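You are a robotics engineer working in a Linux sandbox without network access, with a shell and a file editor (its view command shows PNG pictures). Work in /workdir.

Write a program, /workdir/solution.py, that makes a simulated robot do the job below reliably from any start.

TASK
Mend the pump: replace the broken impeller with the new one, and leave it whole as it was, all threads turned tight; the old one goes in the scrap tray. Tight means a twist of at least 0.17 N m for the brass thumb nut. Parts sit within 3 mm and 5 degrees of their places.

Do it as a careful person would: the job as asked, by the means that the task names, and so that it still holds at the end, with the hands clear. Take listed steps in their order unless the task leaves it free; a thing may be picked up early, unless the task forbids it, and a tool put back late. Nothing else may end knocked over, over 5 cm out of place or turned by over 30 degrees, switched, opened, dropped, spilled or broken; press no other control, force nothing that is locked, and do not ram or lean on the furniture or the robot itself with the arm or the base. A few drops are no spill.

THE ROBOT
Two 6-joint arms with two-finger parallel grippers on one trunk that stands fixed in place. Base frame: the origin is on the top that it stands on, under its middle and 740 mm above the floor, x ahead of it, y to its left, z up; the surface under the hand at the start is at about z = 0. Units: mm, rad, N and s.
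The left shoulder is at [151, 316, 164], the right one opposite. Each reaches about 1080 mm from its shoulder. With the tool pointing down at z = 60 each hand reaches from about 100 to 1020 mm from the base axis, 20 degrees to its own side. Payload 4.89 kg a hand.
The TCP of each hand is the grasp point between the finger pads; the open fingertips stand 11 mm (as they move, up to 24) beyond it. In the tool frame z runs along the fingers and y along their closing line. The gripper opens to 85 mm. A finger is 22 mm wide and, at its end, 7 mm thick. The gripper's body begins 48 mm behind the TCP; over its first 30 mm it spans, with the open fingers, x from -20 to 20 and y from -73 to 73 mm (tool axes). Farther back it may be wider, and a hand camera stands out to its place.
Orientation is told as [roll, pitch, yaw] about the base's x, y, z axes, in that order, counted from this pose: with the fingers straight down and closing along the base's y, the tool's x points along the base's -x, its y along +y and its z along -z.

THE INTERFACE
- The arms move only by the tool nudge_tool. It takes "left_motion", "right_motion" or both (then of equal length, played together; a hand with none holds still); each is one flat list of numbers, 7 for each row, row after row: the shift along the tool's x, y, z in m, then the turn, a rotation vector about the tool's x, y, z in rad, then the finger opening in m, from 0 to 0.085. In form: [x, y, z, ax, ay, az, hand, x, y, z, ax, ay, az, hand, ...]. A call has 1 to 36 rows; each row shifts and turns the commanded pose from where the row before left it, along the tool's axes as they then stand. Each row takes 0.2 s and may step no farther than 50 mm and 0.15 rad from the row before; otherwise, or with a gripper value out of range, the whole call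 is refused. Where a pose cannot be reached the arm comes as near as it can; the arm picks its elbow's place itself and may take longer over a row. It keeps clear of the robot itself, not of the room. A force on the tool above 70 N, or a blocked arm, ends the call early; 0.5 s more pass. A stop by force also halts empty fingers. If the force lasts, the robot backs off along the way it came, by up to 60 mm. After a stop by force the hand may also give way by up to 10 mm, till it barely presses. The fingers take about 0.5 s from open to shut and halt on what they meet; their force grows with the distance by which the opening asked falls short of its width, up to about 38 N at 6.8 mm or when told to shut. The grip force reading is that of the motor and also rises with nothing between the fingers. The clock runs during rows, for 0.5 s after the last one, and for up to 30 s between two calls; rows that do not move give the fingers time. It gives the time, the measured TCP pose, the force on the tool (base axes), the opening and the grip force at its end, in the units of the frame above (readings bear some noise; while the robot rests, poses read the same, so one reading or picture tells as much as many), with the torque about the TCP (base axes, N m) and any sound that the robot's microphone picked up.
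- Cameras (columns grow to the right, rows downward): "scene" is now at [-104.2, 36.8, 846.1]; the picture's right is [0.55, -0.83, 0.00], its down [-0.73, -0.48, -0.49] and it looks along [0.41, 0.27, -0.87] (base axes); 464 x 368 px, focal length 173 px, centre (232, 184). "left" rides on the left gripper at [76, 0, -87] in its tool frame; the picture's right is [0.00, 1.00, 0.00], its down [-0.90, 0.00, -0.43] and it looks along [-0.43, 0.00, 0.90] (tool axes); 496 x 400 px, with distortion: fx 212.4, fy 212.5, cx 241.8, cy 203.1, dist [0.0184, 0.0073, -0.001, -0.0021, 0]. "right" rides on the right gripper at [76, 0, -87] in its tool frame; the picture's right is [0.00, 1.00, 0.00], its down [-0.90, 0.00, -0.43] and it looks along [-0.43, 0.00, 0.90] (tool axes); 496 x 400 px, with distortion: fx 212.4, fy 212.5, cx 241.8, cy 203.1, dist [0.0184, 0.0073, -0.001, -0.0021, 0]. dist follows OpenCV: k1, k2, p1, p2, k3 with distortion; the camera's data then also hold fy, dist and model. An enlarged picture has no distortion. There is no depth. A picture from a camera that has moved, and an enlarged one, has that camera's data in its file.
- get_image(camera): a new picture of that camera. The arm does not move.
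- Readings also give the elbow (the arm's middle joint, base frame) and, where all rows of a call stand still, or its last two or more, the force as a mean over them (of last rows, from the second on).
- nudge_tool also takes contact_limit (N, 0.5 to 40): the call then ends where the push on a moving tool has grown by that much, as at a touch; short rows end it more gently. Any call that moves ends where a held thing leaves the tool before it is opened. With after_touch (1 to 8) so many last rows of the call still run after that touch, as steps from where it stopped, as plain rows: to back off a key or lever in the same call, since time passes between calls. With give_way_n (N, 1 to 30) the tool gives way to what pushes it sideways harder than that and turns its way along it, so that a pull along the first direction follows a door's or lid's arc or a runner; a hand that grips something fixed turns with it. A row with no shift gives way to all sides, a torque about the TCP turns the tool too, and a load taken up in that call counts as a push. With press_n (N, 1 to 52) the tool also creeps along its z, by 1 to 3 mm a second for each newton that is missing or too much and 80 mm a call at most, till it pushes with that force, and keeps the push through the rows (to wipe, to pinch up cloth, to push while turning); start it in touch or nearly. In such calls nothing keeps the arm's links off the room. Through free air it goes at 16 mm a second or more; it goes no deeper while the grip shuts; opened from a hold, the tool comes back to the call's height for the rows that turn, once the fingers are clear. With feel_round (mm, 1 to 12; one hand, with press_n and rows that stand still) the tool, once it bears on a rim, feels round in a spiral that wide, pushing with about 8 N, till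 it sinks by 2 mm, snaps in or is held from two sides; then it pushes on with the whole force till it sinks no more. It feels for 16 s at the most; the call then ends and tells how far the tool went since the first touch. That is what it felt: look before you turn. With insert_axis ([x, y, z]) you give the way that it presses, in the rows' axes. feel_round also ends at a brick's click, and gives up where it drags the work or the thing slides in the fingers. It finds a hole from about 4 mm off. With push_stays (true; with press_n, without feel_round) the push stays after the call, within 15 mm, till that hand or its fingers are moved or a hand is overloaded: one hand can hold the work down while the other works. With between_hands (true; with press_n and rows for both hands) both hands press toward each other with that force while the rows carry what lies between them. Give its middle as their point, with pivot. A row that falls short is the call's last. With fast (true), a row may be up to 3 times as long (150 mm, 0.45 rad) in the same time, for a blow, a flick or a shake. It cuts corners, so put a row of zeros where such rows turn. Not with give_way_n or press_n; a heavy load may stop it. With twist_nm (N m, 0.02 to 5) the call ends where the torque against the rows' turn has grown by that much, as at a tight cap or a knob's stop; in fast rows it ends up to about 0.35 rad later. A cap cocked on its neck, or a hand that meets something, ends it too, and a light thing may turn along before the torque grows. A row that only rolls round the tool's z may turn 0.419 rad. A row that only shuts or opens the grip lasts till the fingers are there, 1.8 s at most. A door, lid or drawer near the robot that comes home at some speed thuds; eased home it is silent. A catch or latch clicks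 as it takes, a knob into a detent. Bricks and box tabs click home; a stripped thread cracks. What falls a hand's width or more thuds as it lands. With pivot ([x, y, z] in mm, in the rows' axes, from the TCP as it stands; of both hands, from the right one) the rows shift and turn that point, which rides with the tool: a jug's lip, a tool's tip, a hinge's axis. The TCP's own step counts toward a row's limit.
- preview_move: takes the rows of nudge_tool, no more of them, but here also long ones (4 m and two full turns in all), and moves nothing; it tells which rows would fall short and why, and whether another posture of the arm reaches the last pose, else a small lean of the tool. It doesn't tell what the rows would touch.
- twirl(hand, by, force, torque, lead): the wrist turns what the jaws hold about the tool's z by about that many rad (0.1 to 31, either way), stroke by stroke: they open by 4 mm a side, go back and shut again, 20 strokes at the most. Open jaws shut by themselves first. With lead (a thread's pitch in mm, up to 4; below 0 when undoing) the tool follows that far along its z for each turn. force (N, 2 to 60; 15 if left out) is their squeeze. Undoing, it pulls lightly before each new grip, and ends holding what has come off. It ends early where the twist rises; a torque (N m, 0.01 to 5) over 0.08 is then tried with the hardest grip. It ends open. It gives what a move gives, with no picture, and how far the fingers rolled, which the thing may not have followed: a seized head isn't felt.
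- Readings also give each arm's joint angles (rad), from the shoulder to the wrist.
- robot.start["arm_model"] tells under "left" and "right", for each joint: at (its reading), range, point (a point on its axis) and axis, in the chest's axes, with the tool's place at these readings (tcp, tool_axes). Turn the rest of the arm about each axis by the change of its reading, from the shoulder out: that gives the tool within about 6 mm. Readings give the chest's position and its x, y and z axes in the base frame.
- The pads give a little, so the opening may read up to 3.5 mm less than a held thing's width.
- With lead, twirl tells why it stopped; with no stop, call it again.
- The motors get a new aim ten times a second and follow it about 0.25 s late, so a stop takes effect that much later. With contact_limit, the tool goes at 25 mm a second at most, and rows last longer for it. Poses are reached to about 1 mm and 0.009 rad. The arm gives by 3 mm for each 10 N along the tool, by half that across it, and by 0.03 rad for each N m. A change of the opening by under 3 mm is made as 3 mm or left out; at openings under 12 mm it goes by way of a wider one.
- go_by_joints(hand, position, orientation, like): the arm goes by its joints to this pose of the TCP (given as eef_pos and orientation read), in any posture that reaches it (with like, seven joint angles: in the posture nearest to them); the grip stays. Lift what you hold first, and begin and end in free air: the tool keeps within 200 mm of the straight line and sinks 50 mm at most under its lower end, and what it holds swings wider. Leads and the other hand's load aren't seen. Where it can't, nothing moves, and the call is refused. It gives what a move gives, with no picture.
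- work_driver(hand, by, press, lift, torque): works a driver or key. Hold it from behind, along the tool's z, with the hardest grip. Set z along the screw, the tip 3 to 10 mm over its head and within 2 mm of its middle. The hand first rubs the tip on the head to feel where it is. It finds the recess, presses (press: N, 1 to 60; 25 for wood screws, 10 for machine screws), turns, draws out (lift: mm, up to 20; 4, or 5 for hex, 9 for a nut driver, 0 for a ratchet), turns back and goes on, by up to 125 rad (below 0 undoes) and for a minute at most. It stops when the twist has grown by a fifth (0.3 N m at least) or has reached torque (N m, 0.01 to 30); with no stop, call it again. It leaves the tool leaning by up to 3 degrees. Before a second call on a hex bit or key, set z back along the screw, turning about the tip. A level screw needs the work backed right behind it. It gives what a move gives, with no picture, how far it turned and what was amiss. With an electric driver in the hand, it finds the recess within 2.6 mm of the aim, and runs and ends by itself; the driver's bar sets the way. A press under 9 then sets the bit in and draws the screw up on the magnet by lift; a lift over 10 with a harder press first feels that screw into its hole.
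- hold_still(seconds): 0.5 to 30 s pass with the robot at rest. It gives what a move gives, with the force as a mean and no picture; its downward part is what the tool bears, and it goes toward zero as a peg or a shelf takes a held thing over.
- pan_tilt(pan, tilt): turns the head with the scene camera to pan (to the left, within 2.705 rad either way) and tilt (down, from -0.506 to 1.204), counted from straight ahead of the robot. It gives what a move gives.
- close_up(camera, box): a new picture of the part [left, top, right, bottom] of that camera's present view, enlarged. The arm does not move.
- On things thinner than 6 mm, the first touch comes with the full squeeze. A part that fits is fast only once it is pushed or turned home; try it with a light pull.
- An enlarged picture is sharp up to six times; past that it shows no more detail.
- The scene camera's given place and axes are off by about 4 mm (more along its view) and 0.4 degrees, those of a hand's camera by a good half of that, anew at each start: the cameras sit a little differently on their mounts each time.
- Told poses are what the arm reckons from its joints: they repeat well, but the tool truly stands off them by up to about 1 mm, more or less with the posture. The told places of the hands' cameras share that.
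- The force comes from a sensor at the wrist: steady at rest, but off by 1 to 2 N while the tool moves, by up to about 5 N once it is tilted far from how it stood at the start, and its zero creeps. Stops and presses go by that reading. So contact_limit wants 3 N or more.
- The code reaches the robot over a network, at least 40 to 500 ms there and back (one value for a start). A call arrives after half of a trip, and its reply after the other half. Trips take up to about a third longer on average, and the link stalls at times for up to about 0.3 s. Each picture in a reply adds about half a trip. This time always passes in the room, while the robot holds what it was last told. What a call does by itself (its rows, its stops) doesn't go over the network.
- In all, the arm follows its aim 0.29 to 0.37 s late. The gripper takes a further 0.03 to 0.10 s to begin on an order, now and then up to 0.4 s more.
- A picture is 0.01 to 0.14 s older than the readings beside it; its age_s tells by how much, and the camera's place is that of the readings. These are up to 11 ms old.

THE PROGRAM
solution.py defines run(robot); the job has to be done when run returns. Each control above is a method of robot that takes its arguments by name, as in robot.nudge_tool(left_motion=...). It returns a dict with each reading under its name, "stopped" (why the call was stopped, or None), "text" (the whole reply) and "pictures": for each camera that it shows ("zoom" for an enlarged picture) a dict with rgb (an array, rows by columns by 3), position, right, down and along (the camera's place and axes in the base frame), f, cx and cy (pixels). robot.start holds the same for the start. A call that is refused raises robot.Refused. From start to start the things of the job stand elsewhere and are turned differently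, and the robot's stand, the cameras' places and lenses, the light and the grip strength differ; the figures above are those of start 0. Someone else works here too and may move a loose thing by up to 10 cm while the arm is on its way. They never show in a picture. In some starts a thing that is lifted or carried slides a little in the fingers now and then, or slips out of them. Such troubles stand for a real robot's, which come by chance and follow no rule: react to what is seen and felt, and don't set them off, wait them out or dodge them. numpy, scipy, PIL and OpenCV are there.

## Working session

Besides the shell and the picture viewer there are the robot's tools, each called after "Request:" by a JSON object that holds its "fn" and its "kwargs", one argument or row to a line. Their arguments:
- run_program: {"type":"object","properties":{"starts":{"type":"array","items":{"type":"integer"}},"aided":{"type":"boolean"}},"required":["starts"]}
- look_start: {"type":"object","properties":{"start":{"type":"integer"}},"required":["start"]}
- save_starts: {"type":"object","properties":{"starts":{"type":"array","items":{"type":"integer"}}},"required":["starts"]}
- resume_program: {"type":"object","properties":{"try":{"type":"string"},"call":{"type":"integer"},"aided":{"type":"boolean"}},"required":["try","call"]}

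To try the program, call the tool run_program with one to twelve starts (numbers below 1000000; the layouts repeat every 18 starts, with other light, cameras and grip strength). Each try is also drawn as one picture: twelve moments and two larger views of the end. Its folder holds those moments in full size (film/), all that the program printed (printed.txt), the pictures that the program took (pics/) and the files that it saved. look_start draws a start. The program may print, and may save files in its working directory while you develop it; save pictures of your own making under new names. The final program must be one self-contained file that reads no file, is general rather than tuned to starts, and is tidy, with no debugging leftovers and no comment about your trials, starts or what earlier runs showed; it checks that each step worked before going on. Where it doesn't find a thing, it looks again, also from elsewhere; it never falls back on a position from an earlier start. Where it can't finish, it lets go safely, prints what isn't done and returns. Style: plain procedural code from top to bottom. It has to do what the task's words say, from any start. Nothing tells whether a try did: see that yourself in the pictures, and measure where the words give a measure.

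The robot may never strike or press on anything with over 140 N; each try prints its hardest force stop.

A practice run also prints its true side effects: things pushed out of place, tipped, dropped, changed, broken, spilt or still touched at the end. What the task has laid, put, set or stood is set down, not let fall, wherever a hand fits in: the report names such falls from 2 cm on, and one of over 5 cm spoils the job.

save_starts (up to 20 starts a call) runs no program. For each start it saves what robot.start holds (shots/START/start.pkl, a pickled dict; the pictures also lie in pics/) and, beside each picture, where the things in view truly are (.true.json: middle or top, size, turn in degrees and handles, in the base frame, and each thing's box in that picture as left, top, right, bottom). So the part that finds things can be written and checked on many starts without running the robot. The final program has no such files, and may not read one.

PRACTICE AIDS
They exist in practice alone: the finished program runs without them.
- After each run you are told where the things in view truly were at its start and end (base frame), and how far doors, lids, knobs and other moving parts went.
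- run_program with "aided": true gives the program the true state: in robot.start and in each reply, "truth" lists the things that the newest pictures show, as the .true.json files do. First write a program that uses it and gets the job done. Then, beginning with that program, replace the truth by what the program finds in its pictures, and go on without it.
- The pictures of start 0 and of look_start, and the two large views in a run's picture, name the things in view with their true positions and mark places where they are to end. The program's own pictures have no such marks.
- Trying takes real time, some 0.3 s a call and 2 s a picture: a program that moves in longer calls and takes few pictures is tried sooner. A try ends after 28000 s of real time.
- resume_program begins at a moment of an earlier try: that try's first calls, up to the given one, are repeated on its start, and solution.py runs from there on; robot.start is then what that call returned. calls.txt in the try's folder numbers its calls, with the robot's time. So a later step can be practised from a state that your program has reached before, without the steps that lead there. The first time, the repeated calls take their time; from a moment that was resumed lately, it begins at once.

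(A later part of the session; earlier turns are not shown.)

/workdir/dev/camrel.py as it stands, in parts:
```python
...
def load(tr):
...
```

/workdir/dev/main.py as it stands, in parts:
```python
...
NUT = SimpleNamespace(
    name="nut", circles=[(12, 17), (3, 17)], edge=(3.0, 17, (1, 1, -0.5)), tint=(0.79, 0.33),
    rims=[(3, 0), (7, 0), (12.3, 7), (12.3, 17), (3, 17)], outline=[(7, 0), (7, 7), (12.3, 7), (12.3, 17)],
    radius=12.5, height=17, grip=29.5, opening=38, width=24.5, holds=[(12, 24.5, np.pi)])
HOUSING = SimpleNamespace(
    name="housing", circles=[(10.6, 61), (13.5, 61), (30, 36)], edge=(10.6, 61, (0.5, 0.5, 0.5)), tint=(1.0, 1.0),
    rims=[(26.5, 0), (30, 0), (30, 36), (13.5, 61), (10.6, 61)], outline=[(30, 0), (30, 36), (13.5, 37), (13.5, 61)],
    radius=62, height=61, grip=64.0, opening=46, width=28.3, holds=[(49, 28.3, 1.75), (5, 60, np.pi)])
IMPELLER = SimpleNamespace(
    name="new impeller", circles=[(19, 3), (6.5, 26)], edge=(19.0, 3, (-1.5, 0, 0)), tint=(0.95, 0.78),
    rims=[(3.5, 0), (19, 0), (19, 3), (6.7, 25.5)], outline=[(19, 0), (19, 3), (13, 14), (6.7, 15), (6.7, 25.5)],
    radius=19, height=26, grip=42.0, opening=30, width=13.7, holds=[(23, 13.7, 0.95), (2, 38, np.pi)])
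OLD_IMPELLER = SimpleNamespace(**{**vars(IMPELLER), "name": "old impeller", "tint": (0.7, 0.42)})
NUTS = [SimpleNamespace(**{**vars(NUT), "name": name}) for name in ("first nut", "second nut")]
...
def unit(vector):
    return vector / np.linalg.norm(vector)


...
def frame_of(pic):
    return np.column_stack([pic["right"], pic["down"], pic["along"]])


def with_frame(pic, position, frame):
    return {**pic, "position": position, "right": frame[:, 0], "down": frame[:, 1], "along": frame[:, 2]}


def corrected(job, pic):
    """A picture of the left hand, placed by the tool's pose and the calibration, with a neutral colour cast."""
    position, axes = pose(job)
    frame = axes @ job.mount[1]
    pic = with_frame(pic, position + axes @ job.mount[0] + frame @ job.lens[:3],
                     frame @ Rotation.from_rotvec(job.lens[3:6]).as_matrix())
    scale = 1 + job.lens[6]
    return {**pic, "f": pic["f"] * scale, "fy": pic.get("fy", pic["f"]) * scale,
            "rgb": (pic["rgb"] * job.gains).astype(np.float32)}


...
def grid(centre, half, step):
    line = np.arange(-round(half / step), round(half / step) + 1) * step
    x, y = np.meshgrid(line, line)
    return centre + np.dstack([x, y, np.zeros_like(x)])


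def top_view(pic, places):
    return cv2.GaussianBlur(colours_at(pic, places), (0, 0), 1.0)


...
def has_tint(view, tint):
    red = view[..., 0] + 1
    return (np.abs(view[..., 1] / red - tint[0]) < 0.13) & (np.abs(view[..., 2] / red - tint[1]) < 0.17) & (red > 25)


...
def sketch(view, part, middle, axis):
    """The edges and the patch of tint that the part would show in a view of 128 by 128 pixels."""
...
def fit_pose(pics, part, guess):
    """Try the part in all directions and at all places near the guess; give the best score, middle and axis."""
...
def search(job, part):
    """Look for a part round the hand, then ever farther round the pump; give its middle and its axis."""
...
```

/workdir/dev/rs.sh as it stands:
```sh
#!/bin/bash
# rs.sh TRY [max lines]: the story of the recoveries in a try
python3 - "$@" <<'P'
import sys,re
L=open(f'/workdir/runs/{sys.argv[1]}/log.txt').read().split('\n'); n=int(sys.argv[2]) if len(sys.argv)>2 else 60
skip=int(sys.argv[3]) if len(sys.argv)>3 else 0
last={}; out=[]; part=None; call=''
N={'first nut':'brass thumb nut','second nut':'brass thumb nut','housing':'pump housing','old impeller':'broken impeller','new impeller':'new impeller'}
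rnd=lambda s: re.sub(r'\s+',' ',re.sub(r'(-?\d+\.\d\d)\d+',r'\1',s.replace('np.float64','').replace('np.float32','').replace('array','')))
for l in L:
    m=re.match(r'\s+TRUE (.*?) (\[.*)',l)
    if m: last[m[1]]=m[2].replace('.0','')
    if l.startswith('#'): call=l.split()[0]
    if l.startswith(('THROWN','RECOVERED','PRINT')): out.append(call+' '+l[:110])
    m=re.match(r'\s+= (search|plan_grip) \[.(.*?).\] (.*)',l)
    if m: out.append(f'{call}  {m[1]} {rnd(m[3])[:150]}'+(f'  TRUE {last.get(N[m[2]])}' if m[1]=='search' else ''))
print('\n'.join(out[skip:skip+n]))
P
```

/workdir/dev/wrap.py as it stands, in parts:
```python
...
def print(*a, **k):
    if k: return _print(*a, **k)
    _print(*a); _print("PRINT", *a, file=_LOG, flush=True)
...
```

```bash
cd /workdir; for s in 1 2 4 8; do echo == $s; dev/rs.sh 022_start$s 30 | grep -v -E "right hand|missed the old"; done
```

```text
== 1
#73 THROWN first nut lean
#87  search (([256. , 151.04, 21.92]), ([-0.49, -0.58, 0.65]))  TRUE [((255, 151, 22), -158, 45), ((315, 195, 116), -135, 0)]
#87  plan_grip namespace(merit=(15.56), position=([248.26, 141.94, 40.32]), yaw=(0.86), lean=(0.52), after=(-0.33), left=(0.0), width=24.5)
#99 RECOVERED first nut
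#113 THROWN new impeller lean
#127  search (([280.11, 58. , 25.89]), ([0., 0., 1.]))  TRUE [((281, 59, 24), 104, 0)]
#127  plan_grip namespace(merit=(19.78), position=([280.11, 58. , 54.49]), yaw=(1.83), lean=(0.0), after=(0.0), left=(0.0), width=13.7)
#139 RECOVERED new impeller
#200 THROWN housing lean
#214  search (([423.41, 294.83, 47.68]), ([0.11, 0.11, 0.99]))  TRUE [((410, 296, 49), -78, 10)]
#214  plan_grip namespace(merit=(18.73), position=([427.59, 299.25, 84.28]), yaw=(3.95), lean=(0.17), after=(0.01), left=(0.0), width=28.3)
#222 PRINT Trying again: the housing does not come free.
#235  search (([430.02, 305.37, 43.59]), ([0.11, 0.11, 0.99]))  TRUE [((418, 302, 47), -62, 8)]
#235  plan_grip namespace(merit=(18.79), position=([432.73, 310.59, 80.19]), yaw=(4.47), lean=(0.17), after=(0.03), left=(0.0), width=28.3)
#243 PRINT Trying again: the housing does not come free.
#256  search (([432.96, 308.83, 41.55]), ([0.02, 0.05, 1. ]))  TRUE [((421, 306, 44), -65, 4)]
#256  plan_grip namespace(merit=(18.79), position=([433.81, 312.9 , 78.34]), yaw=(4.56), lean=(0.17), after=(0.12), left=(0.0), width=28.3)
#269 RECOVERED housing
== 2
#69 THROWN first nut lean
#83  search (([246.32, 114.74, 20.85]), ([ 0., 0., -1.]))  TRUE [((247, 116, 20), -165, 180), ((316, 195, 116), -135, 0)]
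#83  plan_grip namespace(merit=(-44.49), position=([248.15, 107.93, 39. ]), yaw=(4.97), lean=(-0.69), after=(0.52), left=(1.91), width=24.5)
#92 PRINT Trying again: the left hand did not get to [238. 138.  56.].
#96 RECOVERED first nut
#110 THROWN new impeller lean
#124  search (([276.8 , 87. , 24.59]), ([0.02, 0.05, 1. ]))  TRUE [((277, 88, 24), -135, 0)]
#124  plan_grip namespace(merit=(19.31), position=([277. , 87.48, 53.18]), yaw=(1.94), lean=(0.0), after=(0.03), left=(0.0), width=13.7)
#136 RECOVERED new impeller
#198 THROWN housing lean
#212  search (([358.06, 350.82, 45.64]), ([-0.11, 0.13, 0.99]))  TRUE [((350, 362, 44), -141, 10)]
#212  plan_grip namespace(merit=(19.65), position=([353.83, 355.6 , 82.18]), yaw=(5.43), lean=(0.17), after=(0.00), left=(0.0), width=28.3)
#225 RECOVERED housing
== 4
#73 THROWN first nut lean
#87  search (([240.68, 144.14, 24.43]), ([ 0.31, -0.95, -0.01]))  TRUE [((240, 144, 24), -165, 90), ((315, 195, 116), -135, 0)]
#87  plan_grip namespace(merit=(9.56), position=([246.61, 126.17, 34.89]), yaw=(-1.25), lean=(-1.04), after=(0.52), left=(0.00), width=24.5)
#96 PRINT Trying again: the left hand did not get to [241. 135.  62.].
#100 RECOVERED first nut
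#113 THROWN new impeller lean
#127  search (([276.9 , 103.7 , 24.59]), ([0., 0., 1.]))  TRUE [((276, 104, 24), -42, 0)]
#127  plan_grip namespace(merit=(12.93), position=([276.9 , 103.7 , 53.19]), yaw=(2.09), lean=(0.0), after=(0.0), left=(0.0), width=13.7)
#139 RECOVERED new impeller
#199 THROWN housing lean
#213  search (([336.93, 343.38, 41.55]), ([ 0.02, -0.07, 1. ]))  TRUE [((331, 353, 42), -138, 0)]
#213  plan_grip namespace(merit=(19.21), position=([337.37, 342.11, 78.6 ]), yaw=(4.78), lean=(0.0), after=(0.07), left=(0.0), width=28.3)
#226 RECOVERED housing
== 8
#67 THROWN first nut pump
#81  search (([325.42, 125.66, 18.56]), ([0.02, 0.05, 1. ]))  TRUE [((325, 126, 20), -6, 0), ((315, 195, 116), -135, 0)]
#81  plan_grip namespace(merit=(10.69), position=([325.49, 125.83, 40.66]), yaw=(1.42), lean=(0.0), after=(0.04), left=(0.0), width=24.5)
#93 RECOVERED first nut
#104 THROWN new impeller pump
#124  search (([420.4 , 285.77, 27.87]), ([ 0.7 , 0.69, -0.21]))  TRUE [((692, 89, 13), 142, 0)]
#124  plan_grip namespace(merit=(-12.79), position=([419.37, 284.75, 46.29]), yaw=(3.91), lean=(0.52), after=(-1.04), left=(0.21), width=38)
#130 PRINT Trying again: the fingers missed the new impeller.
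#143  search (([371.32, 262.39, 84.87]), ([ 0.52, -0.53, -0.67]))  TRUE [((692, 89, 13), 142, 0)]
#143  plan_grip namespace(merit=(-42.70), position=([376.85, 256.75, 101.49]), yaw=(-0.79), lean=(-1.04), after=(0.52), left=(0.72), width=38)
#146 PRINT Trying again: the left hand did not get to [377. 257. 136.].
#147 PRINT Trying again: the left hand did not get to [376. 256. 200.].
#166  search (([691.33, 89.25, 12.93]), ([0., 0., 1.]))  TRUE [((692, 89, 13), 142, 0)]
#166  plan_grip namespace(merit=(19.80), position=([691.33, 89.25, 41.53]), yaw=(3.66), lean=(0.0), after=(0.0), left=(0.0), width=13.7)
#178 RECOVERED new impeller
#238 THROWN housing lean
#252  search (([349.3 , 353.63, 43.59]), ([0., 0., 1.]))  TRUE [((347, 365, 42), -153, 0)]
#252  plan_grip namespace(merit=(19.74), position=([349.3 , 353.63, 80.69]), yaw=(4.97), lean=(0.0), after=(0.0), left=(0.0), width=28.3)
#265 RECOVERED housing
```

```bash
cd /workdir; p(){ grep -E "^#($2) " runs/022_start$1/log.txt | cut -c1-${3:-330} | sed -E 's/t=[0-9.]+ //; s/step>//; s/recover>//'; }; echo 0; p 0 '12[7-9]|13[0-2]|148'; echo 3; p 3 '9[0-7]|104'; echo 9; p 9 '8[4-6]'; echo 17; p 17 '8[2-4]'; echo 2; p 2 '9[0-2]'; echo 4; p 4 '9[4-6]'; grep -n "fit_pose" runs/022_start8/log.txt | cut -c1-200 | sed 's/np.float32//; s/array//g'; grep -h -A3 -m2 "preview" runs/0*/calls.txt | head -20 | cut -c1-600
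```

```text
0
#127 stand_up>lean_over>travel>arrive l n=5  p=[58.5, 150.9, 229.8] o=[0.002, 0.0, -0.436] F=[0.2, 0.1, 0.4] Tz=0.0 op=58.0 j6=0.62  
#128 stand_up>lean_over>move>arrive l n=4  p=[58.6, 150.2, 229.3] o=[-0.002, -0.525, -0.435] F=[-1.6, 0.3, -0.4] Tz=0.07 op=58.0 j6=0.962  
#129 stand_up>lean_over>move>arrive l n=6  p=[58.3, 150.8, 87.6] o=[0.0, -0.524, -0.434] F=[-1.7, -0.1, 0.0] Tz=0.1 op=58.0 j6=0.963  
#130 stand_up l n=14 {'contact_limit': 4} p=[58.2, 150.7, 86.9] o=[0.0, -0.524, -0.434] F=[-1.6, 0.2, -0.5] Tz=0.09 op=58.0 j6=0.963  
#131 stand_up>grip>set_fingers l n=3  p=[58.2, 150.7, 86.8] o=[0.0, -0.524, -0.434] F=[-1.48, 0.3, -0.57] Tz=0.09 op=0.0 j6=0.963  
#132 stand_up>grip>set_fingers l n=3  p=[58.2, 150.7, 86.9] o=[0.0, -0.524, -0.434] F=[-1.47, 0.3, -0.56] Tz=0.08 op=58.0 j6=0.963  
#148 stand_up>lean_over>move>arrive l n=6  p=[58.5, 151.5, 89.2] o=[0.003, -0.524, -0.44] F=[-1.1, 0.6, -0.1] Tz=0.04 op=58.0 j6=0.96  
3
#90 stand_up>lean_over>move>arrive l n=7  p=[278.3, 176.4, 69.8] o=[0.009, 1.047, -0.279] F=[6.0, 4.3, -0.3] Tz=0.79 op=45.1 j6=0.042  
#91 stand_up l n=12 {'contact_limit': 4} p=[278.2, 176.8, 35.3] o=[0.009, 1.047, -0.279] F=[6.7, 3.9, -0.5] Tz=0.76 op=45.1 j6=0.042  
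#92 stand_up>grip>set_fingers l n=3  p=[278.2, 176.8, 35.2] o=[-0.005, 1.049, -0.29] F=[6.71, 4.1, -0.44] Tz=0.78 op=24.3 j6=0.035  
#93 stand_up>lift l n=14 {'contact_limit': 7} p=[277.9, 176.9, 84.2] o=[-0.005, 1.049, -0.29] F=[6.3, 4.2, -1.1] Tz=0.75 op=24.3 j6=0.035  
#94 stand_up>lean_over>travel>arrive l n=11  p=[282.4, 167.8, 230.0] o=[0.004, 0.005, -0.26] F=[0.2, -0.4, -1.2] Tz=-0.03 op=24.3 j6=0.18  
#95 stand_up>lean_over>move>arrive l n=4  p=[283.4, 168.1, 231.0] o=[0.001, -0.459, -0.259] F=[-3.0, -2.1, -1.1] Tz=0.15 op=24.3 j6=0.241  
#96 stand_up>lean_over>move>arrive l n=7  p=[283.7, 168.0, 68.2] o=[0.0, -0.458, -0.26] F=[-2.8, -2.3, -0.8] Tz=0.17 op=24.3 j6=0.241  
#97 stand_up>feel_down l n=27 {'contact_limit': 4.0} p=[283.5, 168.0, 68.2] o=[0.0, -0.458, -0.26] F=[-2.8, -2.1, -0.9] Tz=0.16 op=24.3 j6=0.241  
#104 fetch>find_part>travel>arrive l n=11  p=[196.5, 277.8, 179.9] o=[0.0, 0.005, 1.55] F=[-0.1, 0.0, -0.4] Tz=0.03 op=85.1 j6=1.599  
9
#84 stand_up>lean_over>travel>arrive l n=6  p=[209.7, 228.6, 230.1] o=[0.0, 0.005, 2.145] F=[-0.4, -0.5, 0.3] Tz=0.01 op=45.2 j6=2.466  
#85 stand_up>lean_over>move>arrive l n=2  p=[210.2, 228.5, 229.8] o=[0.0, 0.169, 2.143] F=[0.5, -0.6, 0.6] Tz=-0.02 op=45.2 j6=2.314  
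#86 stand_up>lean_over>move>arrive l n=7  p=[208.5, 228.7, 85.6] o=[0.004, 0.174, 2.143] F=[0.6, 0.1, 0.6] Tz=-0.01 op=45.2 j6=2.307  
17
#82 stand_up>lean_over>travel>arrive l n=7  p=[173.9, 216.2, 230.5] o=[-0.009, -0.005, -0.243] F=[0.1, -0.2, -0.4] Tz=-0.01 op=45.1 j6=0.199  
#83 stand_up>lean_over>move>arrive l n=3  p=[173.5, 215.3, 231.4] o=[0.003, -0.349, -0.244] F=[-1.5, -0.5, 0.4] Tz=0.06 op=45.1 j6=0.34  
#84 stand_up>lean_over>move>arrive l n=7  p=[174.5, 216.3, 121.3] o=[0.003, -0.349, -0.244] F=[-2.5, 0.2, 0.9] Tz=0.03 op=45.1 j6=0.33  
2
#90 stand_up>lean_over>travel>arrive l n=9  p=[237.8, 137.4, 231.6] o=[0.002, 0.007, -0.784] F=[1.3, -0.2, -0.7] Tz=-0.01 op=24.8 j6=-0.183  
#91 stand_up>lean_over>move>arrive l n=4  p=[237.4, 138.0, 230.7] o=[0.002, -0.525, -0.784] F=[0.6, -1.4, -0.9] Tz=0.02 op=24.8 j6=-0.274  
#92 stand_up>lean_over>move>arrive l n=7  p=[237.4, 137.6, 134.2] o=[0.002, -0.526, -0.785] F=[1.1, -2.7, -0.8] Tz=0.05 op=24.8 j6=-0.272  
4
#94 stand_up>lean_over>travel>arrive l n=13  p=[241.4, 135.9, 230.0] o=[-0.004, -0.004, -0.79] F=[0.4, -0.4, -1.1] Tz=0.01 op=24.4 j6=-0.201  
#95 stand_up>lean_over>move>arrive l n=4  p=[240.1, 135.2, 230.7] o=[0.003, -0.522, -0.791] F=[0.5, -0.2, -0.9] Tz=0.0 op=24.4 j6=-0.274  
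#96 stand_up>lean_over>move>arrive l n=7  p=[240.9, 135.6, 128.7] o=[-0.002, -0.527, -0.78] F=[0.5, -0.4, -0.6] Tz=0.01 op=24.4 j6=-0.267  
170:      = fit_pose ['first nut'] ((0.9370064), ([325.42, 125.66,  18.56]), ([0.02, 0.05, 1.  ]))
171:      = fit_pose ['first nut'] ((0.93004733), ([325.42, 125.66,  18.56]), ([0.02, 0.05, 1.  ]))
232:      = fit_pose ['new impeller'] ((0.48428312), ([337.75, 192.76,  54.13]), ([-0.43,  0.9 , -0.08]))
233:      = fit_pose ['new impeller'] ((0.48358333), ([336.46, 192.76,  55.42]), ([-0.38,  0.91, -0.15]))
240:      = fit_pose ['new impeller'] ((0.5155352), ([410.04, 297.43,  26.58]), ([ 0.7 ,  0.69, -0.21]))
241:      = fit_pose ['new impeller'] ((0.53234905), ([420.4 , 285.77,  27.87]), ([ 0.7 ,  0.69, -0.21]))
265:      = fit_pose ['new impeller'] ((0.5098242), ([368.73, 262.39,  66.74]), ([ 0.38, -0.76,  0.52]))
266:      = fit_pose ['new impeller'] ((0.56293136), ([371.32, 262.39,  84.87]), ([ 0.52, -0.53, -0.67]))
293:      = fit_pose ['new impeller'] ((0.50240326), ([375.15, 255.07,  85.22]), ([ 0.73,  0.68, -0.09]))
294:      = fit_pose ['new impeller'] ((0.49068317), ([363.49, 262.84,  65.79]), ([ 0.53,  0.82, -0.23]))
301:      = fit_pose ['new impeller'] ((0.72273636), ([691.33,  87.95,  11.64]), ([0.1 , 0.03, 0.99]))
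302:      = fit_pose ['new impeller'] ((0.75542706), ([691.33,  89.25,  12.93]), ([0., 0., 1.]))
464:      = fit_pose ['housing'] ((0.82208204), ([351.35, 351.58,  39.5 ]), ([0., 0., 1.]))
465:      = fit_pose ['housing'] ((0.831111), ([349.3 , 353.63,  43.59]), ([0., 0., 1.]))
14 12.9 s preview_move
15 13.8 s nudge_tool
16 13.9 s get_image
17 14.1 s close_up
--
19 15.2 s preview_move
20 16.1 s nudge_tool
21 16.2 s get_image
22 16.4 s close_up
--
3 6.1 s preview_move
4 8.1 s nudge_tool
5 8.2 s get_image
6 8.3 s close_up
--
9 13.7 s preview_move
10 15.6 s nudge_tool
11 15.8 s get_image
12 15.9 s close_up
--
```

```bash
cd /workdir; for s in 5 7; do echo == $s; dev/rs.sh 022_start$s 32 | cut -c1-200 | sed 's/namespace//; s/position=//'; done; python3 - <<'E'
import pickle,numpy as np
np.set_printoptions(precision=3,suppress=True)
m=pickle.load(open('shots/0/start.pkl','rb'))['arm_model']['left']
for k,v in m.items(): print(k,v)
E
```

```text
== 5
#69 THROWN first nut lean
#83  search (([239.68, 159.64, 23.59]), ([-0.25, -0.97, -0. ]))  TRUE [((240, 159, 24), 164, 90), ((315, 195, 116), -135, 0)]
#83  plan_grip (merit=(-1.25), ([236.54, 147.23, 39.7 ]), yaw=(1.32), lean=(0.52), after=(-1.04), left=(0.00), width=24.5)
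#95 RECOVERED first nut
#108 THROWN new impeller lean
#122  search (([86.18, 62. , 24.59]), ([ 0.79, -0.14, -0.6 ]))  TRUE [((86, 62, 24), 55, 123)]
#122  plan_grip (merit=(-28.58), ([86.66, 61.91, 47.28]), yaw=(2.96), lean=(0.52), after=(-1.04), left=(0.64), width=38)
#147  search (([211.5 , 61.7 , 24.59]), ([0.02, 0.05, 1. ]))  TRUE [((211, 63, 24), -165, 0)]
#147  plan_grip (merit=(19.32), ([211.7 , 62.18, 53.18]), yaw=(1.68), lean=(0.0), after=(0.04), left=(0.0), width=13.7)
#159 RECOVERED new impeller
#216 THROWN housing pump
#230  search (([540.23, 115.22, 35.41]), ([-0.19, -0.69, -0.7 ]))  TRUE [((547, 124, 23), -40, 133)]
#230  plan_grip (merit=(-12.20), ([542.66, 123.86, 69.29]), yaw=(1.29), lean=(0.52), after=(-1.04), left=(0.77), width=60)
#236 PRINT Trying again: the fingers missed the housing.
#237 PRINT Trying again: the left hand did not get to [543. 122. 200.].
#250  search (([523.43, 127.25, 31.32]), ([-0.27, -0.63, -0.73]))  TRUE [((530, 136, 23), -40, 138)]
#250  plan_grip (merit=(-13.60), ([526.71, 134.83, 65.92]), yaw=(1.16), lean=(0.52), after=(-1.04), left=(0.81), width=60)
#256 PRINT Trying again: the fingers missed the housing.
#269  search (([524.85, 124.61, 33.36]), ([-0.72, -0.12, -0.68]))  TRUE [((529, 135, 25), -51, 132)]
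#269  plan_grip (merit=(-13.96), ([534.04, 126.12, 66.91]), yaw=(0.16), lean=(0.52), after=(-1.04), left=(0.75), width=60)
#294  search (([391.72, 321.85, 41.55]), ([ 0.53, -0.46, -0.71]))  TRUE [((385, 331, 34), 36, 138)]
#294  plan_grip (merit=(-42.71), ([379.95, 330.91, 77.98]), yaw=(2.16), lean=(0.17), after=(-1.04), left=(1.15), width=60)
#299 PRINT Trying again: something is in the way of the grip on the housing.
#312  search (([391.16, 322.52, 43.59]), ([ 0.53, -0.46, -0.71]))  TRUE [((385, 331, 34), 36, 138)]
#312  plan_grip (merit=(-42.25), ([379.4 , 331.58, 80.03]), yaw=(2.16), lean=(0.17), after=(-1.04), left=(1.15), width=60)
#317 PRINT Trying again: something is in the way of the grip on the housing.
#330  search (([389.83, 321.61, 39.5 ]), ([ 0.53, -0.39, -0.76]))  TRUE [((385, 331, 34), 37, 138)]
#330  plan_grip (merit=(-48.29), ([391.36, 325.65, 68.07]), yaw=(-0.36), lean=(-1.04), after=(0.52), left=(0.87), width=60)
#333 PRINT Trying again: the left hand did not get to [391. 326. 103.].
#334 PRINT Trying again: the left hand did not get to [391. 326. 200.].
#347  search (([392.31, 322.92, 45.64]), ([ 0.53, -0.46, -0.71]))  TRUE [((385, 331, 34), 37, 138)]
#347  plan_grip (merit=(-41.49), ([380.54, 331.98, 82.07]), yaw=(2.16), lean=(0.17), after=(-1.04), left=(1.15), width=60)
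== 7
#70 THROWN first nut lean
#84  search (([236.26, 140.24, 20.24]), ([0.02, 0.05, 1. ]))  TRUE [((236, 141, 20), -122, 0), ((316, 195, 116), -135, 0)]
#84  plan_grip (merit=(19.00), ([236.33, 140.41, 42.33]), yaw=(1.68), lean=(0.0), after=(0.04), left=(0.0), width=24.5)
#96 RECOVERED first nut
#109 THROWN new impeller lean
#123  search (([121.95, 157.51, 24.59]), ([0.02, 0.05, 1. ]))  TRUE [((122, 158, 24), 149, 0)]
#123  plan_grip (merit=(19.25), ([122.15, 157.98, 53.18]), yaw=(6.66), lean=(0.0), after=(0.03), left=(0.0), width=13.7)
#129 PRINT Trying again: the fingers missed the new impeller.
#142  search (([ 63.65, 122.1 , 23.3 ]), ([0., 0., 1.]))  TRUE [((63, 122, 24), 139, 0)]
#142  plan_grip (merit=(16.57), ([ 62.81, 125.22, 51.61]), yaw=(4.97), lean=(0.17), after=(0.17), left=(0.0), width=13.7)
#154 RECOVERED new impeller
#219 THROWN housing pump
#239  search (([313.8 , 196.69, 39.5 ]), ([-0.66, -0.71, -0.23]))  TRUE [((183, 360, 41), -125, 90)]
#239  plan_grip (merit=(-20.37), ([319.73, 203.04, 54.74]), yaw=(-2.32), lean=(-1.04), after=(0.52), left=(0.23), width=60)
#245 PRINT Trying again: the fingers missed the housing.
#258  search (([312.56, 191.22, 66.64]), ([-0.68, -0.66, -0.31]))  TRUE [((183, 360, 41), -125, 90)]
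#258  plan_grip (merit=(-16.96), ([318.43, 196.9 , 83.74]), yaw=(-2.37), lean=(-1.04), after=(0.52), left=(0.31), width=60)
#264 PRINT Trying again: the fingers missed the housing.
#277  search (([318.02, 188.63, 65.14]), ([-0.57, -0.8 , -0.2 ]))  TRUE [((183, 360, 41), -125, 90)]
#277  plan_grip (merit=(-16.61), ([323.14, 195.84, 79.66]), yaw=(-2.18), lean=(-1.04), after=(0.52), left=(0.20), width=60)
#285 PRINT Trying again: the housing does not come free.
#286 PRINT Trying again: the left hand did not get to [320. 193. 200.].
#299  search (([309.21, 203.85, 42.09]), ([-0.75, -0.61, -0.26]))  TRUE [((183, 360, 41), -125, 90)]
#299  plan_grip (merit=(-29.73), ([317.23, 210.41, 60.7 ]), yaw=(-2.45), lean=(-0.87), after=(0.52), left=(0.43), width=60)
#305 PRINT Trying again: the fingers missed the housing.
#324  search (([314.85, 197.3 , 38. ]), ([-0.66, -0.71, -0.23]))  TRUE [((183, 360, 41), -125, 90)]
#324  plan_grip (merit=(-20.52), ([320.79, 203.65, 53.24]), yaw=(-2.32), lean=(-1.04), after=(0.52), left=(0.23), width=60)
#330 PRINT Trying again: the fingers missed the housing.
#331 PRINT Trying again: the left hand did not get to [319. 200. 200.].
#344  search (([310.81, 192.36, 66.64]), ([-0.68, -0.66, -0.31]))  TRUE [((183, 360, 41), -125, 90)]
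#344  plan_grip (merit=(-16.48), ([316.68, 198.04, 83.74]), yaw=(-2.37), lean=(-1.04), after=(0.52), left=(0.31), width=60)
#350 PRINT Trying again: the fingers missed the housing.
at [-0.72152, -0.20106, 0.00017, 1.85145, 1.64811, 1.57202, -0.72361]
range [[-2.96706, 2.96706], [-1.65806, 1.95477], [0.0, 0.0], [0.03491, 2.86234], [-1.15192, 4.76475], [-2.96706, 2.96706], [-3.05433, 3.05433]]
point [[60.0, 420.0, 0.0], [151.1, 316.4, 0.0], [151.1, 316.4, 0.0], [0.9, 358.7, 416.5], [294.3, 616.8, 385.3], [378.2, 521.4, 385.3], [453.0, 587.4, 285.1]]
axis [[0.0, 0.0, -1.0], [-0.6605, 0.7508, 0.0], [0.0, 0.0, 0.0], [-0.6605, 0.7508, 0.0], [0.6605, -0.7508, 0.0], [0.7508, 0.6605, -0.0023], [0.0025, 0.0006, 1.0]]
slides [False, False, False, False, False, False, False]
tcp [452.6, 587.3, 143.0]
tool_axes [[-1.0, 0.0022, 0.0025], [0.0022, 1.0, -0.0006], [-0.0025, -0.0006, -1.0]]
```

```bash
cd /workdir; cat > dev/fit2.py <<'E'
import sys,pickle,glob,time
sys.path.insert(0,'dev')
import main
from main import *
np.set_printoptions(precision=0,suppress=True,linewidth=200)
P={p.name:p for p in (NUT,*NUTS,HOUSING,IMPELLER,OLD_IMPELLER)}
N={'nut':'brass thumb nut','first nut':'brass thumb nut','second nut':'brass thumb nut','housing':'pump housing','old impeller':'broken impeller','new impeller':'new impeller'}
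def samples(pats):
    out=[]; seen=set()
    for pat in pats:
      for f in sorted(glob.glob(f'runs/{pat}_start*/search.pkl')):
        for d in pickle.load(open(f,'rb')):
            if d['tag']=='zoom':
                k=(f,d['part'],tuple(np.round(d['guess']/15)))
                if k not in seen: seen.add(k); out.append((f[5:16],d['part'],d['pics'],d['guess'],d['true'].get(N[d['part']],[])))
    return out
def parts_of(pics,part,middle,axis):
    step = max(part.rims)[0] / 22; out=[]
    for pic in pics:
        along = unit(middle - pic["position"]); right = unit(np.cross(pic["down"], along))
        view = with_frame({"f": np.linalg.norm(middle - pic["position"]) / step, "cx": 64, "cy": 64}, pic["position"], np.column_stack([right, np.cross(along, right), along]))
        colours = top_view(pic, middle + grid(np.zeros(3), 64 * step, step)[:128, :128] @ frame_of(view).T)
        gy, gx = np.gradient(np.log(colours + 20), axis=(0, 1))
        edges = ((gx + 1j * gy) ** 2).sum(2) / ((gx * gx + gy * gy).sum(2) + 0.04 ** 2)
        e,b=sketch(view,part,middle,axis); out.append(((edges*e.conj()).sum().real,2*(has_tint(colours,part.tint)*b).sum()))
    return np.array(out)
def one(a):
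    name,pn,pics,guess,true=a; part=P[pn]
    s,m,ax=fit_pose(pics,part,fit_pose(pics,part,guess)[1])
    t=min(true,key=lambda t:np.linalg.norm(m-t[0])) if true else ((0,0,0),0,0)
    err=np.linalg.norm(m-t[0]); ok=err<(20 if part is HOUSING else 4); c=parts_of(pics,part,m,ax)*100
    return (not ok,s,f"{'TRUE ' if ok else 'false'} {name} {pn:12s} {s:.2f} edge {c[:,0]} tint {c[:,1]} at {m} guess off {np.linalg.norm(guess-m):.0f} err {err:.0f} tilt {np.degrees(np.arccos(ax[2])):.0f}/{t[2]}")
if __name__=='__main__':
    from multiprocessing import Pool
    cv2.setNumThreads(1)
    with Pool(2) as p: R=sorted(p.map(one,samples(sys.argv[1:])))
    print('\n'.join(r[2] for r in R if r[0] or r[1]<0.8)); print(len(R))
E
time OMP_NUM_THREADS=1 python3 dev/fit2.py 022
cat > /tmp/sol.py <<'E'
import numpy as np
def run(robot):
    r=robot.preview_move(left_motion=[0.1,-0.3,0.1,0,0,0,0.085, 0,0,0,0,0.5,0,0.085]); print({k:v for k,v in r.items() if k!='pictures'})
    r=robot.preview_move(left_motion=[0.25,-0.3,0.0,0,0,0,0.085, 0,0,0.25,0,0,0,0.085]); print({k:v for k,v in r.items() if k!='pictures'})
    r=robot.preview_move(left_motion=[0.2,-0.4,0.0,0,0,0,0.085, 0,0,0,0,0,4.0,0.085]); print({k:v for k,v in r.items() if k!='pictures'})
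    r=robot.preview_move(left_motion=[0.2,-0.4,0.0,0,0,0,0.085, 0,0,0,0,0,-3.5,0.085]); print({k:v for k,v in r.items() if k!='pictures'})
    r=robot.preview_move(left_motion=[0.279,-0.371,0.0,0,0,0,0.085, 0,0,0,0,-0.35,0,0.085, -0.079,0,0.216,0,0,0,0.085]); print({k:v for k,v in r.items() if k!='pictures'})
E
cp /tmp/sol.py solution.py
```

```text
TRUE  022_start3/ first nut    0.64 edge [50. 55. 17.] tint [42. 50. 51.] at [261. 182.  24.] guess off 2 err 1 tilt 86/90
TRUE  022_start4/ first nut    0.68 edge [20. 68. 42.] tint [40. 66. 43.] at [241. 144.  24.] guess off 2 err 1 tilt 90/90
TRUE  022_start1/ first nut    0.71 edge [50. 49. 48.] tint [19. 31. 83.] at [256. 151.  22.] guess off 5 err 1 tilt 49/45
TRUE  022_start9/ first nut    0.71 edge [44. 55. 38.] tint [75. 31. 47.] at [212. 224.  22.] guess off 5 err 0 tilt 40/45
TRUE  022_start9/ first nut    0.72 edge [40. 54. 42.] tint [75. 30. 54.] at [212. 223.  24.] guess off 3 err 2 tilt 44/45
TRUE  022_start5/ housing      0.75 edge [43. 43. 50.] tint [53. 66. 60.] at [540. 115.  35.] guess off 15 err 17 tilt 134/133
TRUE  022_start8/ new impeller 0.76 edge [44. 53. 46.] tint [68. 17. 90.] at [691.  89.  13.] guess off 27 err 1 tilt 0/0
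TRUE  022_start5/ housing      0.77 edge [47. 44. 53.] tint [50. 61. 60.] at [525. 125.  33.] guess off 8 err 14 tilt 133/132
TRUE  022_start5/ housing      0.78 edge [55. 46. 51.] tint [46. 65. 58.] at [523. 127.  31.] guess off 15 err 14 tilt 136/138
TRUE  022_start5/ first nut    0.79 edge [59. 59. 44.] tint [38. 64. 45.] at [240. 160.  24.] guess off 3 err 1 tilt 90/90
TRUE  022_start5/ housing      0.79 edge [42. 44. 51.] tint [64. 63. 69.] at [392. 324.  44.] guess off 11 err 14 tilt 139/138
TRUE  022_start5/ housing      0.79 edge [44. 42. 52.] tint [63. 64. 73.] at [391. 323.  44.] guess off 11 err 14 tilt 135/138
TRUE  022_start5/ housing      0.79 edge [42. 45. 55.] tint [62. 57. 69.] at [392. 322.  42.] guess off 15 err 14 tilt 135/138
TRUE  022_start17 first nut    0.80 edge [42. 58. 57.] tint [35. 61. 67.] at [183. 213.  23.] guess off 5 err 1 tilt 87/90
TRUE  022_start4/ housing      0.80 edge [37. 58. 42.] tint [67. 66. 67.] at [337. 343.  42.] guess off 18 err 11 tilt 4/0
false 022_start8/ new impeller 0.48 edge [16. 53. 40.] tint [ 36.  47. -13.] at [336. 193.  55.] guess off 21 err 373 tilt 99/0
false 022_start8/ new impeller 0.49 edge [45. 27.  6.] tint [20. 39. 26.] at [363. 263.  66.] guess off 29 err 375 tilt 103/0
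false 022_start7/ housing      0.52 edge [33. 17. 49.] tint [33. 45. 39.] at [388. 275.  63.] guess off 11 err 223 tilt 112/90
false 022_start8/ new impeller 0.53 edge [51. 38. 55.] tint [ 5. 13.  7.] at [420. 286.  28.] guess off 35 err 336 tilt 102/0
false 022_start7/ housing      0.54 edge [39. 32. 42.] tint [18. 51. 24.] at [314. 197.  40.] guess off 4 err 209 tilt 103/90
false 022_start7/ housing      0.54 edge [39. 28. 48.] tint [12. 49. 24.] at [313. 200.  34.] guess off 27 err 207 tilt 103/90
false 022_start7/ housing      0.54 edge [45. 15. 43.] tint [35. 40. 35.] at [313. 191.  67.] guess off 12 err 214 tilt 108/90
false 022_start7/ housing      0.55 edge [38. 22. 38.] tint [41. 44. 40.] at [318. 189.  65.] guess off 22 err 220 tilt 102/90
false 022_start8/ new impeller 0.56 edge [56. 10. 19.] tint [14. 22. 36.] at [371. 262.  85.] guess off 37 err 372 tilt 132/0
41
real	2m3.406s
user	3m37.100s
sys	0m0.476s
```

Request:
{"fn": "run_program", "kwargs": {
  "starts": [0],
  "aided": true
}}

```text
start 0: the program ran to its end; ended at 1 s after 5 calls; force stops 0; side effects: none; picture: runs/023_start0/film.png
truly, at the start (base frame, mm): pump housing middle [343.0, 241.0, 105.0], turned -135.0 degrees; new impeller middle [239.0, 102.0, 24.0], turned 151.0 degrees; brass thumb nut middle [388.0, 268.0, 116.0], turned -135.0 degrees; brass thumb nut middle [315.0, 195.0, 116.0], turned -135.0 degrees; pump scrap top [562.0, 371.0, 15.0], turned -135.0 degrees; drain pump motor middle [350.0, 230.0, 65.0], turned -135.0 degrees; green work board middle [343.0, 237.0, 9.0], turned -135.0 degrees; scrap tray middle [562.0, 371.0, 22.0], turned -135.0 degrees
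truly, at the end (base frame, mm): pump housing middle [343.0, 241.0, 105.0], turned -135.0 degrees; new impeller middle [239.0, 102.0, 24.0], turned 151.0 degrees; brass thumb nut middle [388.0, 268.0, 116.0], turned -135.0 degrees; brass thumb nut middle [315.0, 195.0, 116.0], turned -135.0 degrees; pump scrap top [562.0, 371.0, 15.0], turned -135.0 degrees; drain pump motor middle [350.0, 230.0, 65.0], turned -135.0 degrees; green work board middle [343.0, 237.0, 9.0], turned -135.0 degrees; scrap tray middle [562.0, 371.0, 22.0], turned -135.0 degrees
f the arm reaches the last pose)', 'left hand would fall short': 'row 2 (row 2: joint 6 at its end (1 is at the shoulder); short by 1.0 mm and 0.855 rad; another posture of the arm reaches the last pose)', 'truth': [{'name': 'pump housing', 'centre': [343.0, 241.0, 105.0], 'size': [121.0, 86.0, 61.0], 'yaw': -135.0, 'tilt': 0, 'foot_top_z': [74.0, 135.0]}, {'name': 'new impeller', 'centre': [239.0, 102.0, 24.0], 'size': [38.0, 38.0, 26.0], 'yaw': 151.0, 'tilt': 0, 'foot_top_z': [11.0, 37.0]}, {'name': 'brass thumb nut', 'centre': [388.0, 268.0, 116.0], 'size': [25.0, 25.0, 17.0], 'yaw': -135.0, 'tilt': 0, 'foot_top_z': [108.0, 125.0]}, {'name': 'brass thumb nut', 'centre': [315.0, 195.0, 116.0], 'size': [25.0, 25.0, 17.0], 'yaw': -135.0, 'tilt': 0, 'foot_top_z': [108.0, 125.0]}, {'name': 'pump scrap', 'top': [562.0, 371.0, 15.0], 'size': [104.0, 79.0], 'yaw': -135.0}, {'name': 'drain pump motor', 'centre': [350.0, 230.0, 65.0], 'size': [150.0, 110.0, 107.0], 'yaw': -135.0, 'tilt': 0, 'foot_top_z': [11.0, 118.0]}, {'name': 'green work board', 'centre': [343.0, 237.0, 9.0], 'size': [700.0, 300.0, 18.0], 'yaw': -135.0, 'tilt': 0, 'foot_top_z': [0.0, 18.0]}, {'name': 'scrap tray', 'centre': [562.0, 371.0, 22.0], 'size': [110.0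, 85.0, 22.0], 'yaw': -135.0, 'tilt': 0, 'foot_top_z': [11.0, 33.0]}]}
{'stopped': None, 'text': 'every row is in reach', 'every row is in reach': '', 'truth': [{'name': 'pump housing', 'centre': [343.0, 241.0, 105.0], 'size': [121.0, 86.0, 61.0], 'yaw': -135.0, 'tilt': 0, 'foot_top_z': [74.0, 135.0]}, {'name': 'new impeller', 'centre': [239.0, 102.0, 24.0], 'size': [38.0, 38.0, 26.0], 'yaw': 151.0, 'tilt': 0, 'foot_top_z': [11.0, 37.0]}, {'name': 'brass thumb nut', 'centre': [388.0, 268.0, 116.0], 'size': [25.0, 25.0, 17.0], 'yaw': -135.0, 'tilt': 0, 'foot_top_z': [108.0, 125.0]}, {'name': 'brass thumb nut', 'centre': [315.0, 195.0, 116.0], 'size': [25.0, 25.0, 17.0], 'yaw': -135.0, 'tilt': 0, 'foot_top_z': [108.0, 125.0]}, {'name': 'pump scrap', 'top': [562.0, 371.0, 15.0], 'size': [104.0, 79.0], 'yaw': -135.0}, {'name': 'drain pump motor', 'centre': [350.0, 230.0, 65.0], 'size': [150.0, 110.0, 107.0], 'yaw': -135.0, 'tilt': 0, 'foot_top_z': [11.0, 118.0]}, {'name': 'green work board', 'centre': [343.0, 237.0, 9.0], 'size': [700.0, 300.0, 18.0], 'yaw': -135.0, 'tilt': 0, 'foot_top_z': [0.0, 18.0]}, {'name': 'scrap tray', 'centre': [562.0, 371.0, 22.0], 'size': [110.0, 85.0, 22.0], 'yaw': -135.0, 'tilt': 0, 'foot_top_z': [11.0, 33.0]}]}
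```

```bash
cd /workdir; sed "s/'truth':.*//" runs/023_start0/printed.txt | cut -c1-420; cat runs/023_start0/calls.txt; python3 - <<'E'
import sys; sys.path.insert(0,'dev')
from fit2 import *
# hue statistics of the parts
for name,pn,pics,guess,true in samples(['022']):
    if pn!='first nut' or not any(t[2]>10 for t in true): continue
    c=np.array([t[0] for t in true if t[2]>10][0])
    for pic in pics[:3]:
        ray=unit(c-pic['position']); r=unit(np.cross(ray,[1,0,0])); d=np.cross(ray,r)
        v=top_view(pic,c+grid(np.zeros(3),6,0.5)@np.array([r,d,ray])).reshape(-1,3)
        print(name,'R',np.percentile(v[:,0],[10,50,90]),'G/R',np.percentile(100*v[:,1]/(v[:,0]+1),[10,50,90]),'B/R',np.percentile(100*v[:,2]/(v[:,0]+1),[10,50,90]))
E
```

```text
{'stopped': None, 'text': 'every row is in reach', 'every row is in reach': '', 
{'stopped': None, 'text': "left hand would fall short: row 2 (row 2: the arm would meet the robot's body; short by 89.0 mm and 0.0 rad; no clear posture reaches the last pose from here; it does with the tool turned by [0.192, 0.192, 0.0] rad about the base axes)", 'left hand would fall short': "row 2 (row 2: the arm would meet the robot's body; short by 89.0 mm and 0.0 rad; no clear posture reaches the last pose from
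{'stopped': None, 'text': 'left hand would fall short: row 2 (row 2: joint 6 at its end (1 is at the shoulder); short by 1.0 mm and 0.506 rad; another posture of the arm reaches the last pose)', 'left hand would fall short': 'row 2 (row 2: joint 6 at its end (1 is at the shoulder); short by 1.0 mm and 0.506 rad; another posture of the arm reaches the last pose)', 
{'stopped': None, 'text': 'left hand would fall short: row 2 (row 2: joint 6 at its end (1 is at the shoulder); short by 1.0 mm and 0.855 rad; another posture of the arm reaches the last pose)', 'left hand would fall short': 'row 2 (row 2: joint 6 at its end (1 is at the shoulder); short by 1.0 mm and 0.855 rad; another posture of the arm reaches the last pose)', 
{'stopped': None, 'text': 'every row is in reach', 'every row is in reach': '', 
1 0.1 s preview_move
2 0.2 s preview_move
3 0.4 s preview_move
4 0.5 s preview_move
5 0.7 s preview_move
022_start1/ R [40. 60. 73.] G/R [64. 67. 74.] B/R [ 9. 11. 17.]
022_start1/ R [ 30.  88. 125.] G/R [61. 70. 77.] B/R [12. 14. 27.]
022_start1/ R [ 32.  97. 104.] G/R [68. 70. 97.] B/R [16. 17. 18.]
022_start17 R [ 25.  87. 240.] G/R [ 68.  86. 107.] B/R [12. 22. 59.]
022_start17 R [ 61. 100. 151.] G/R [65. 70. 75.] B/R [14. 21. 27.]
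022_start17 R [ 60. 103. 191.] G/R [68. 74. 79.] B/R [15. 22. 32.]
022_start2/ R [ 44. 117. 206.] G/R [ 45.  77. 103.] B/R [ 3. 36. 77.]
022_start2/ R [  4. 139. 159.] G/R [61. 78. 79.] B/R [24. 28. 32.]
022_start2/ R [ 21. 111. 163.] G/R [55. 71. 79.] B/R [ 5. 23. 31.]
022_start3/ R [ 26.  58. 135.] G/R [51. 65. 76.] B/R [ 3. 11. 28.]
022_start3/ R [ 63.  98. 130.] G/R [64. 70. 75.] B/R [14. 20. 27.]
022_start3/ R [ 48.  91. 192.] G/R [67. 76. 89.] B/R [14. 25. 41.]
022_start4/ R [ 37.  82. 178.] G/R [62. 69. 84.] B/R [10. 15. 30.]
022_start4/ R [ 73. 128. 159.] G/R [68. 73. 77.] B/R [15. 24. 28.]
022_start4/ R [ 31.  97. 171.] G/R [ 72.  79. 112.] B/R [15. 22. 34.]
022_start5/ R [ 77. 102. 222.] G/R [65. 70. 96.] B/R [13. 17. 55.]
022_start5/ R [ 94. 170. 231.] G/R [ 70.  79. 102.] B/R [18. 30. 88.]
022_start5/ R [ 48. 100. 194.] G/R [ 71.  79. 115.] B/R [19. 25. 30.]
022_start9/ R [33. 86. 94.] G/R [67. 68. 79.] B/R [13. 17. 22.]
022_start9/ R [ 25.  74. 102.] G/R [56. 65. 74.] B/R [10. 12. 23.]
022_start9/ R [ 63.  84. 113.] G/R [65. 72. 86.] B/R [12. 19. 32.]
022_start9/ R [ 39.  98. 108.] G/R [66. 68. 79.] B/R [15. 18. 24.]
022_start9/ R [ 21.  77. 106.] G/R [55. 65. 73.] B/R [ 9. 12. 22.]
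022_start9/ R [ 66.  88. 118.] G/R [65. 72. 86.] B/R [12. 20. 31.]
```

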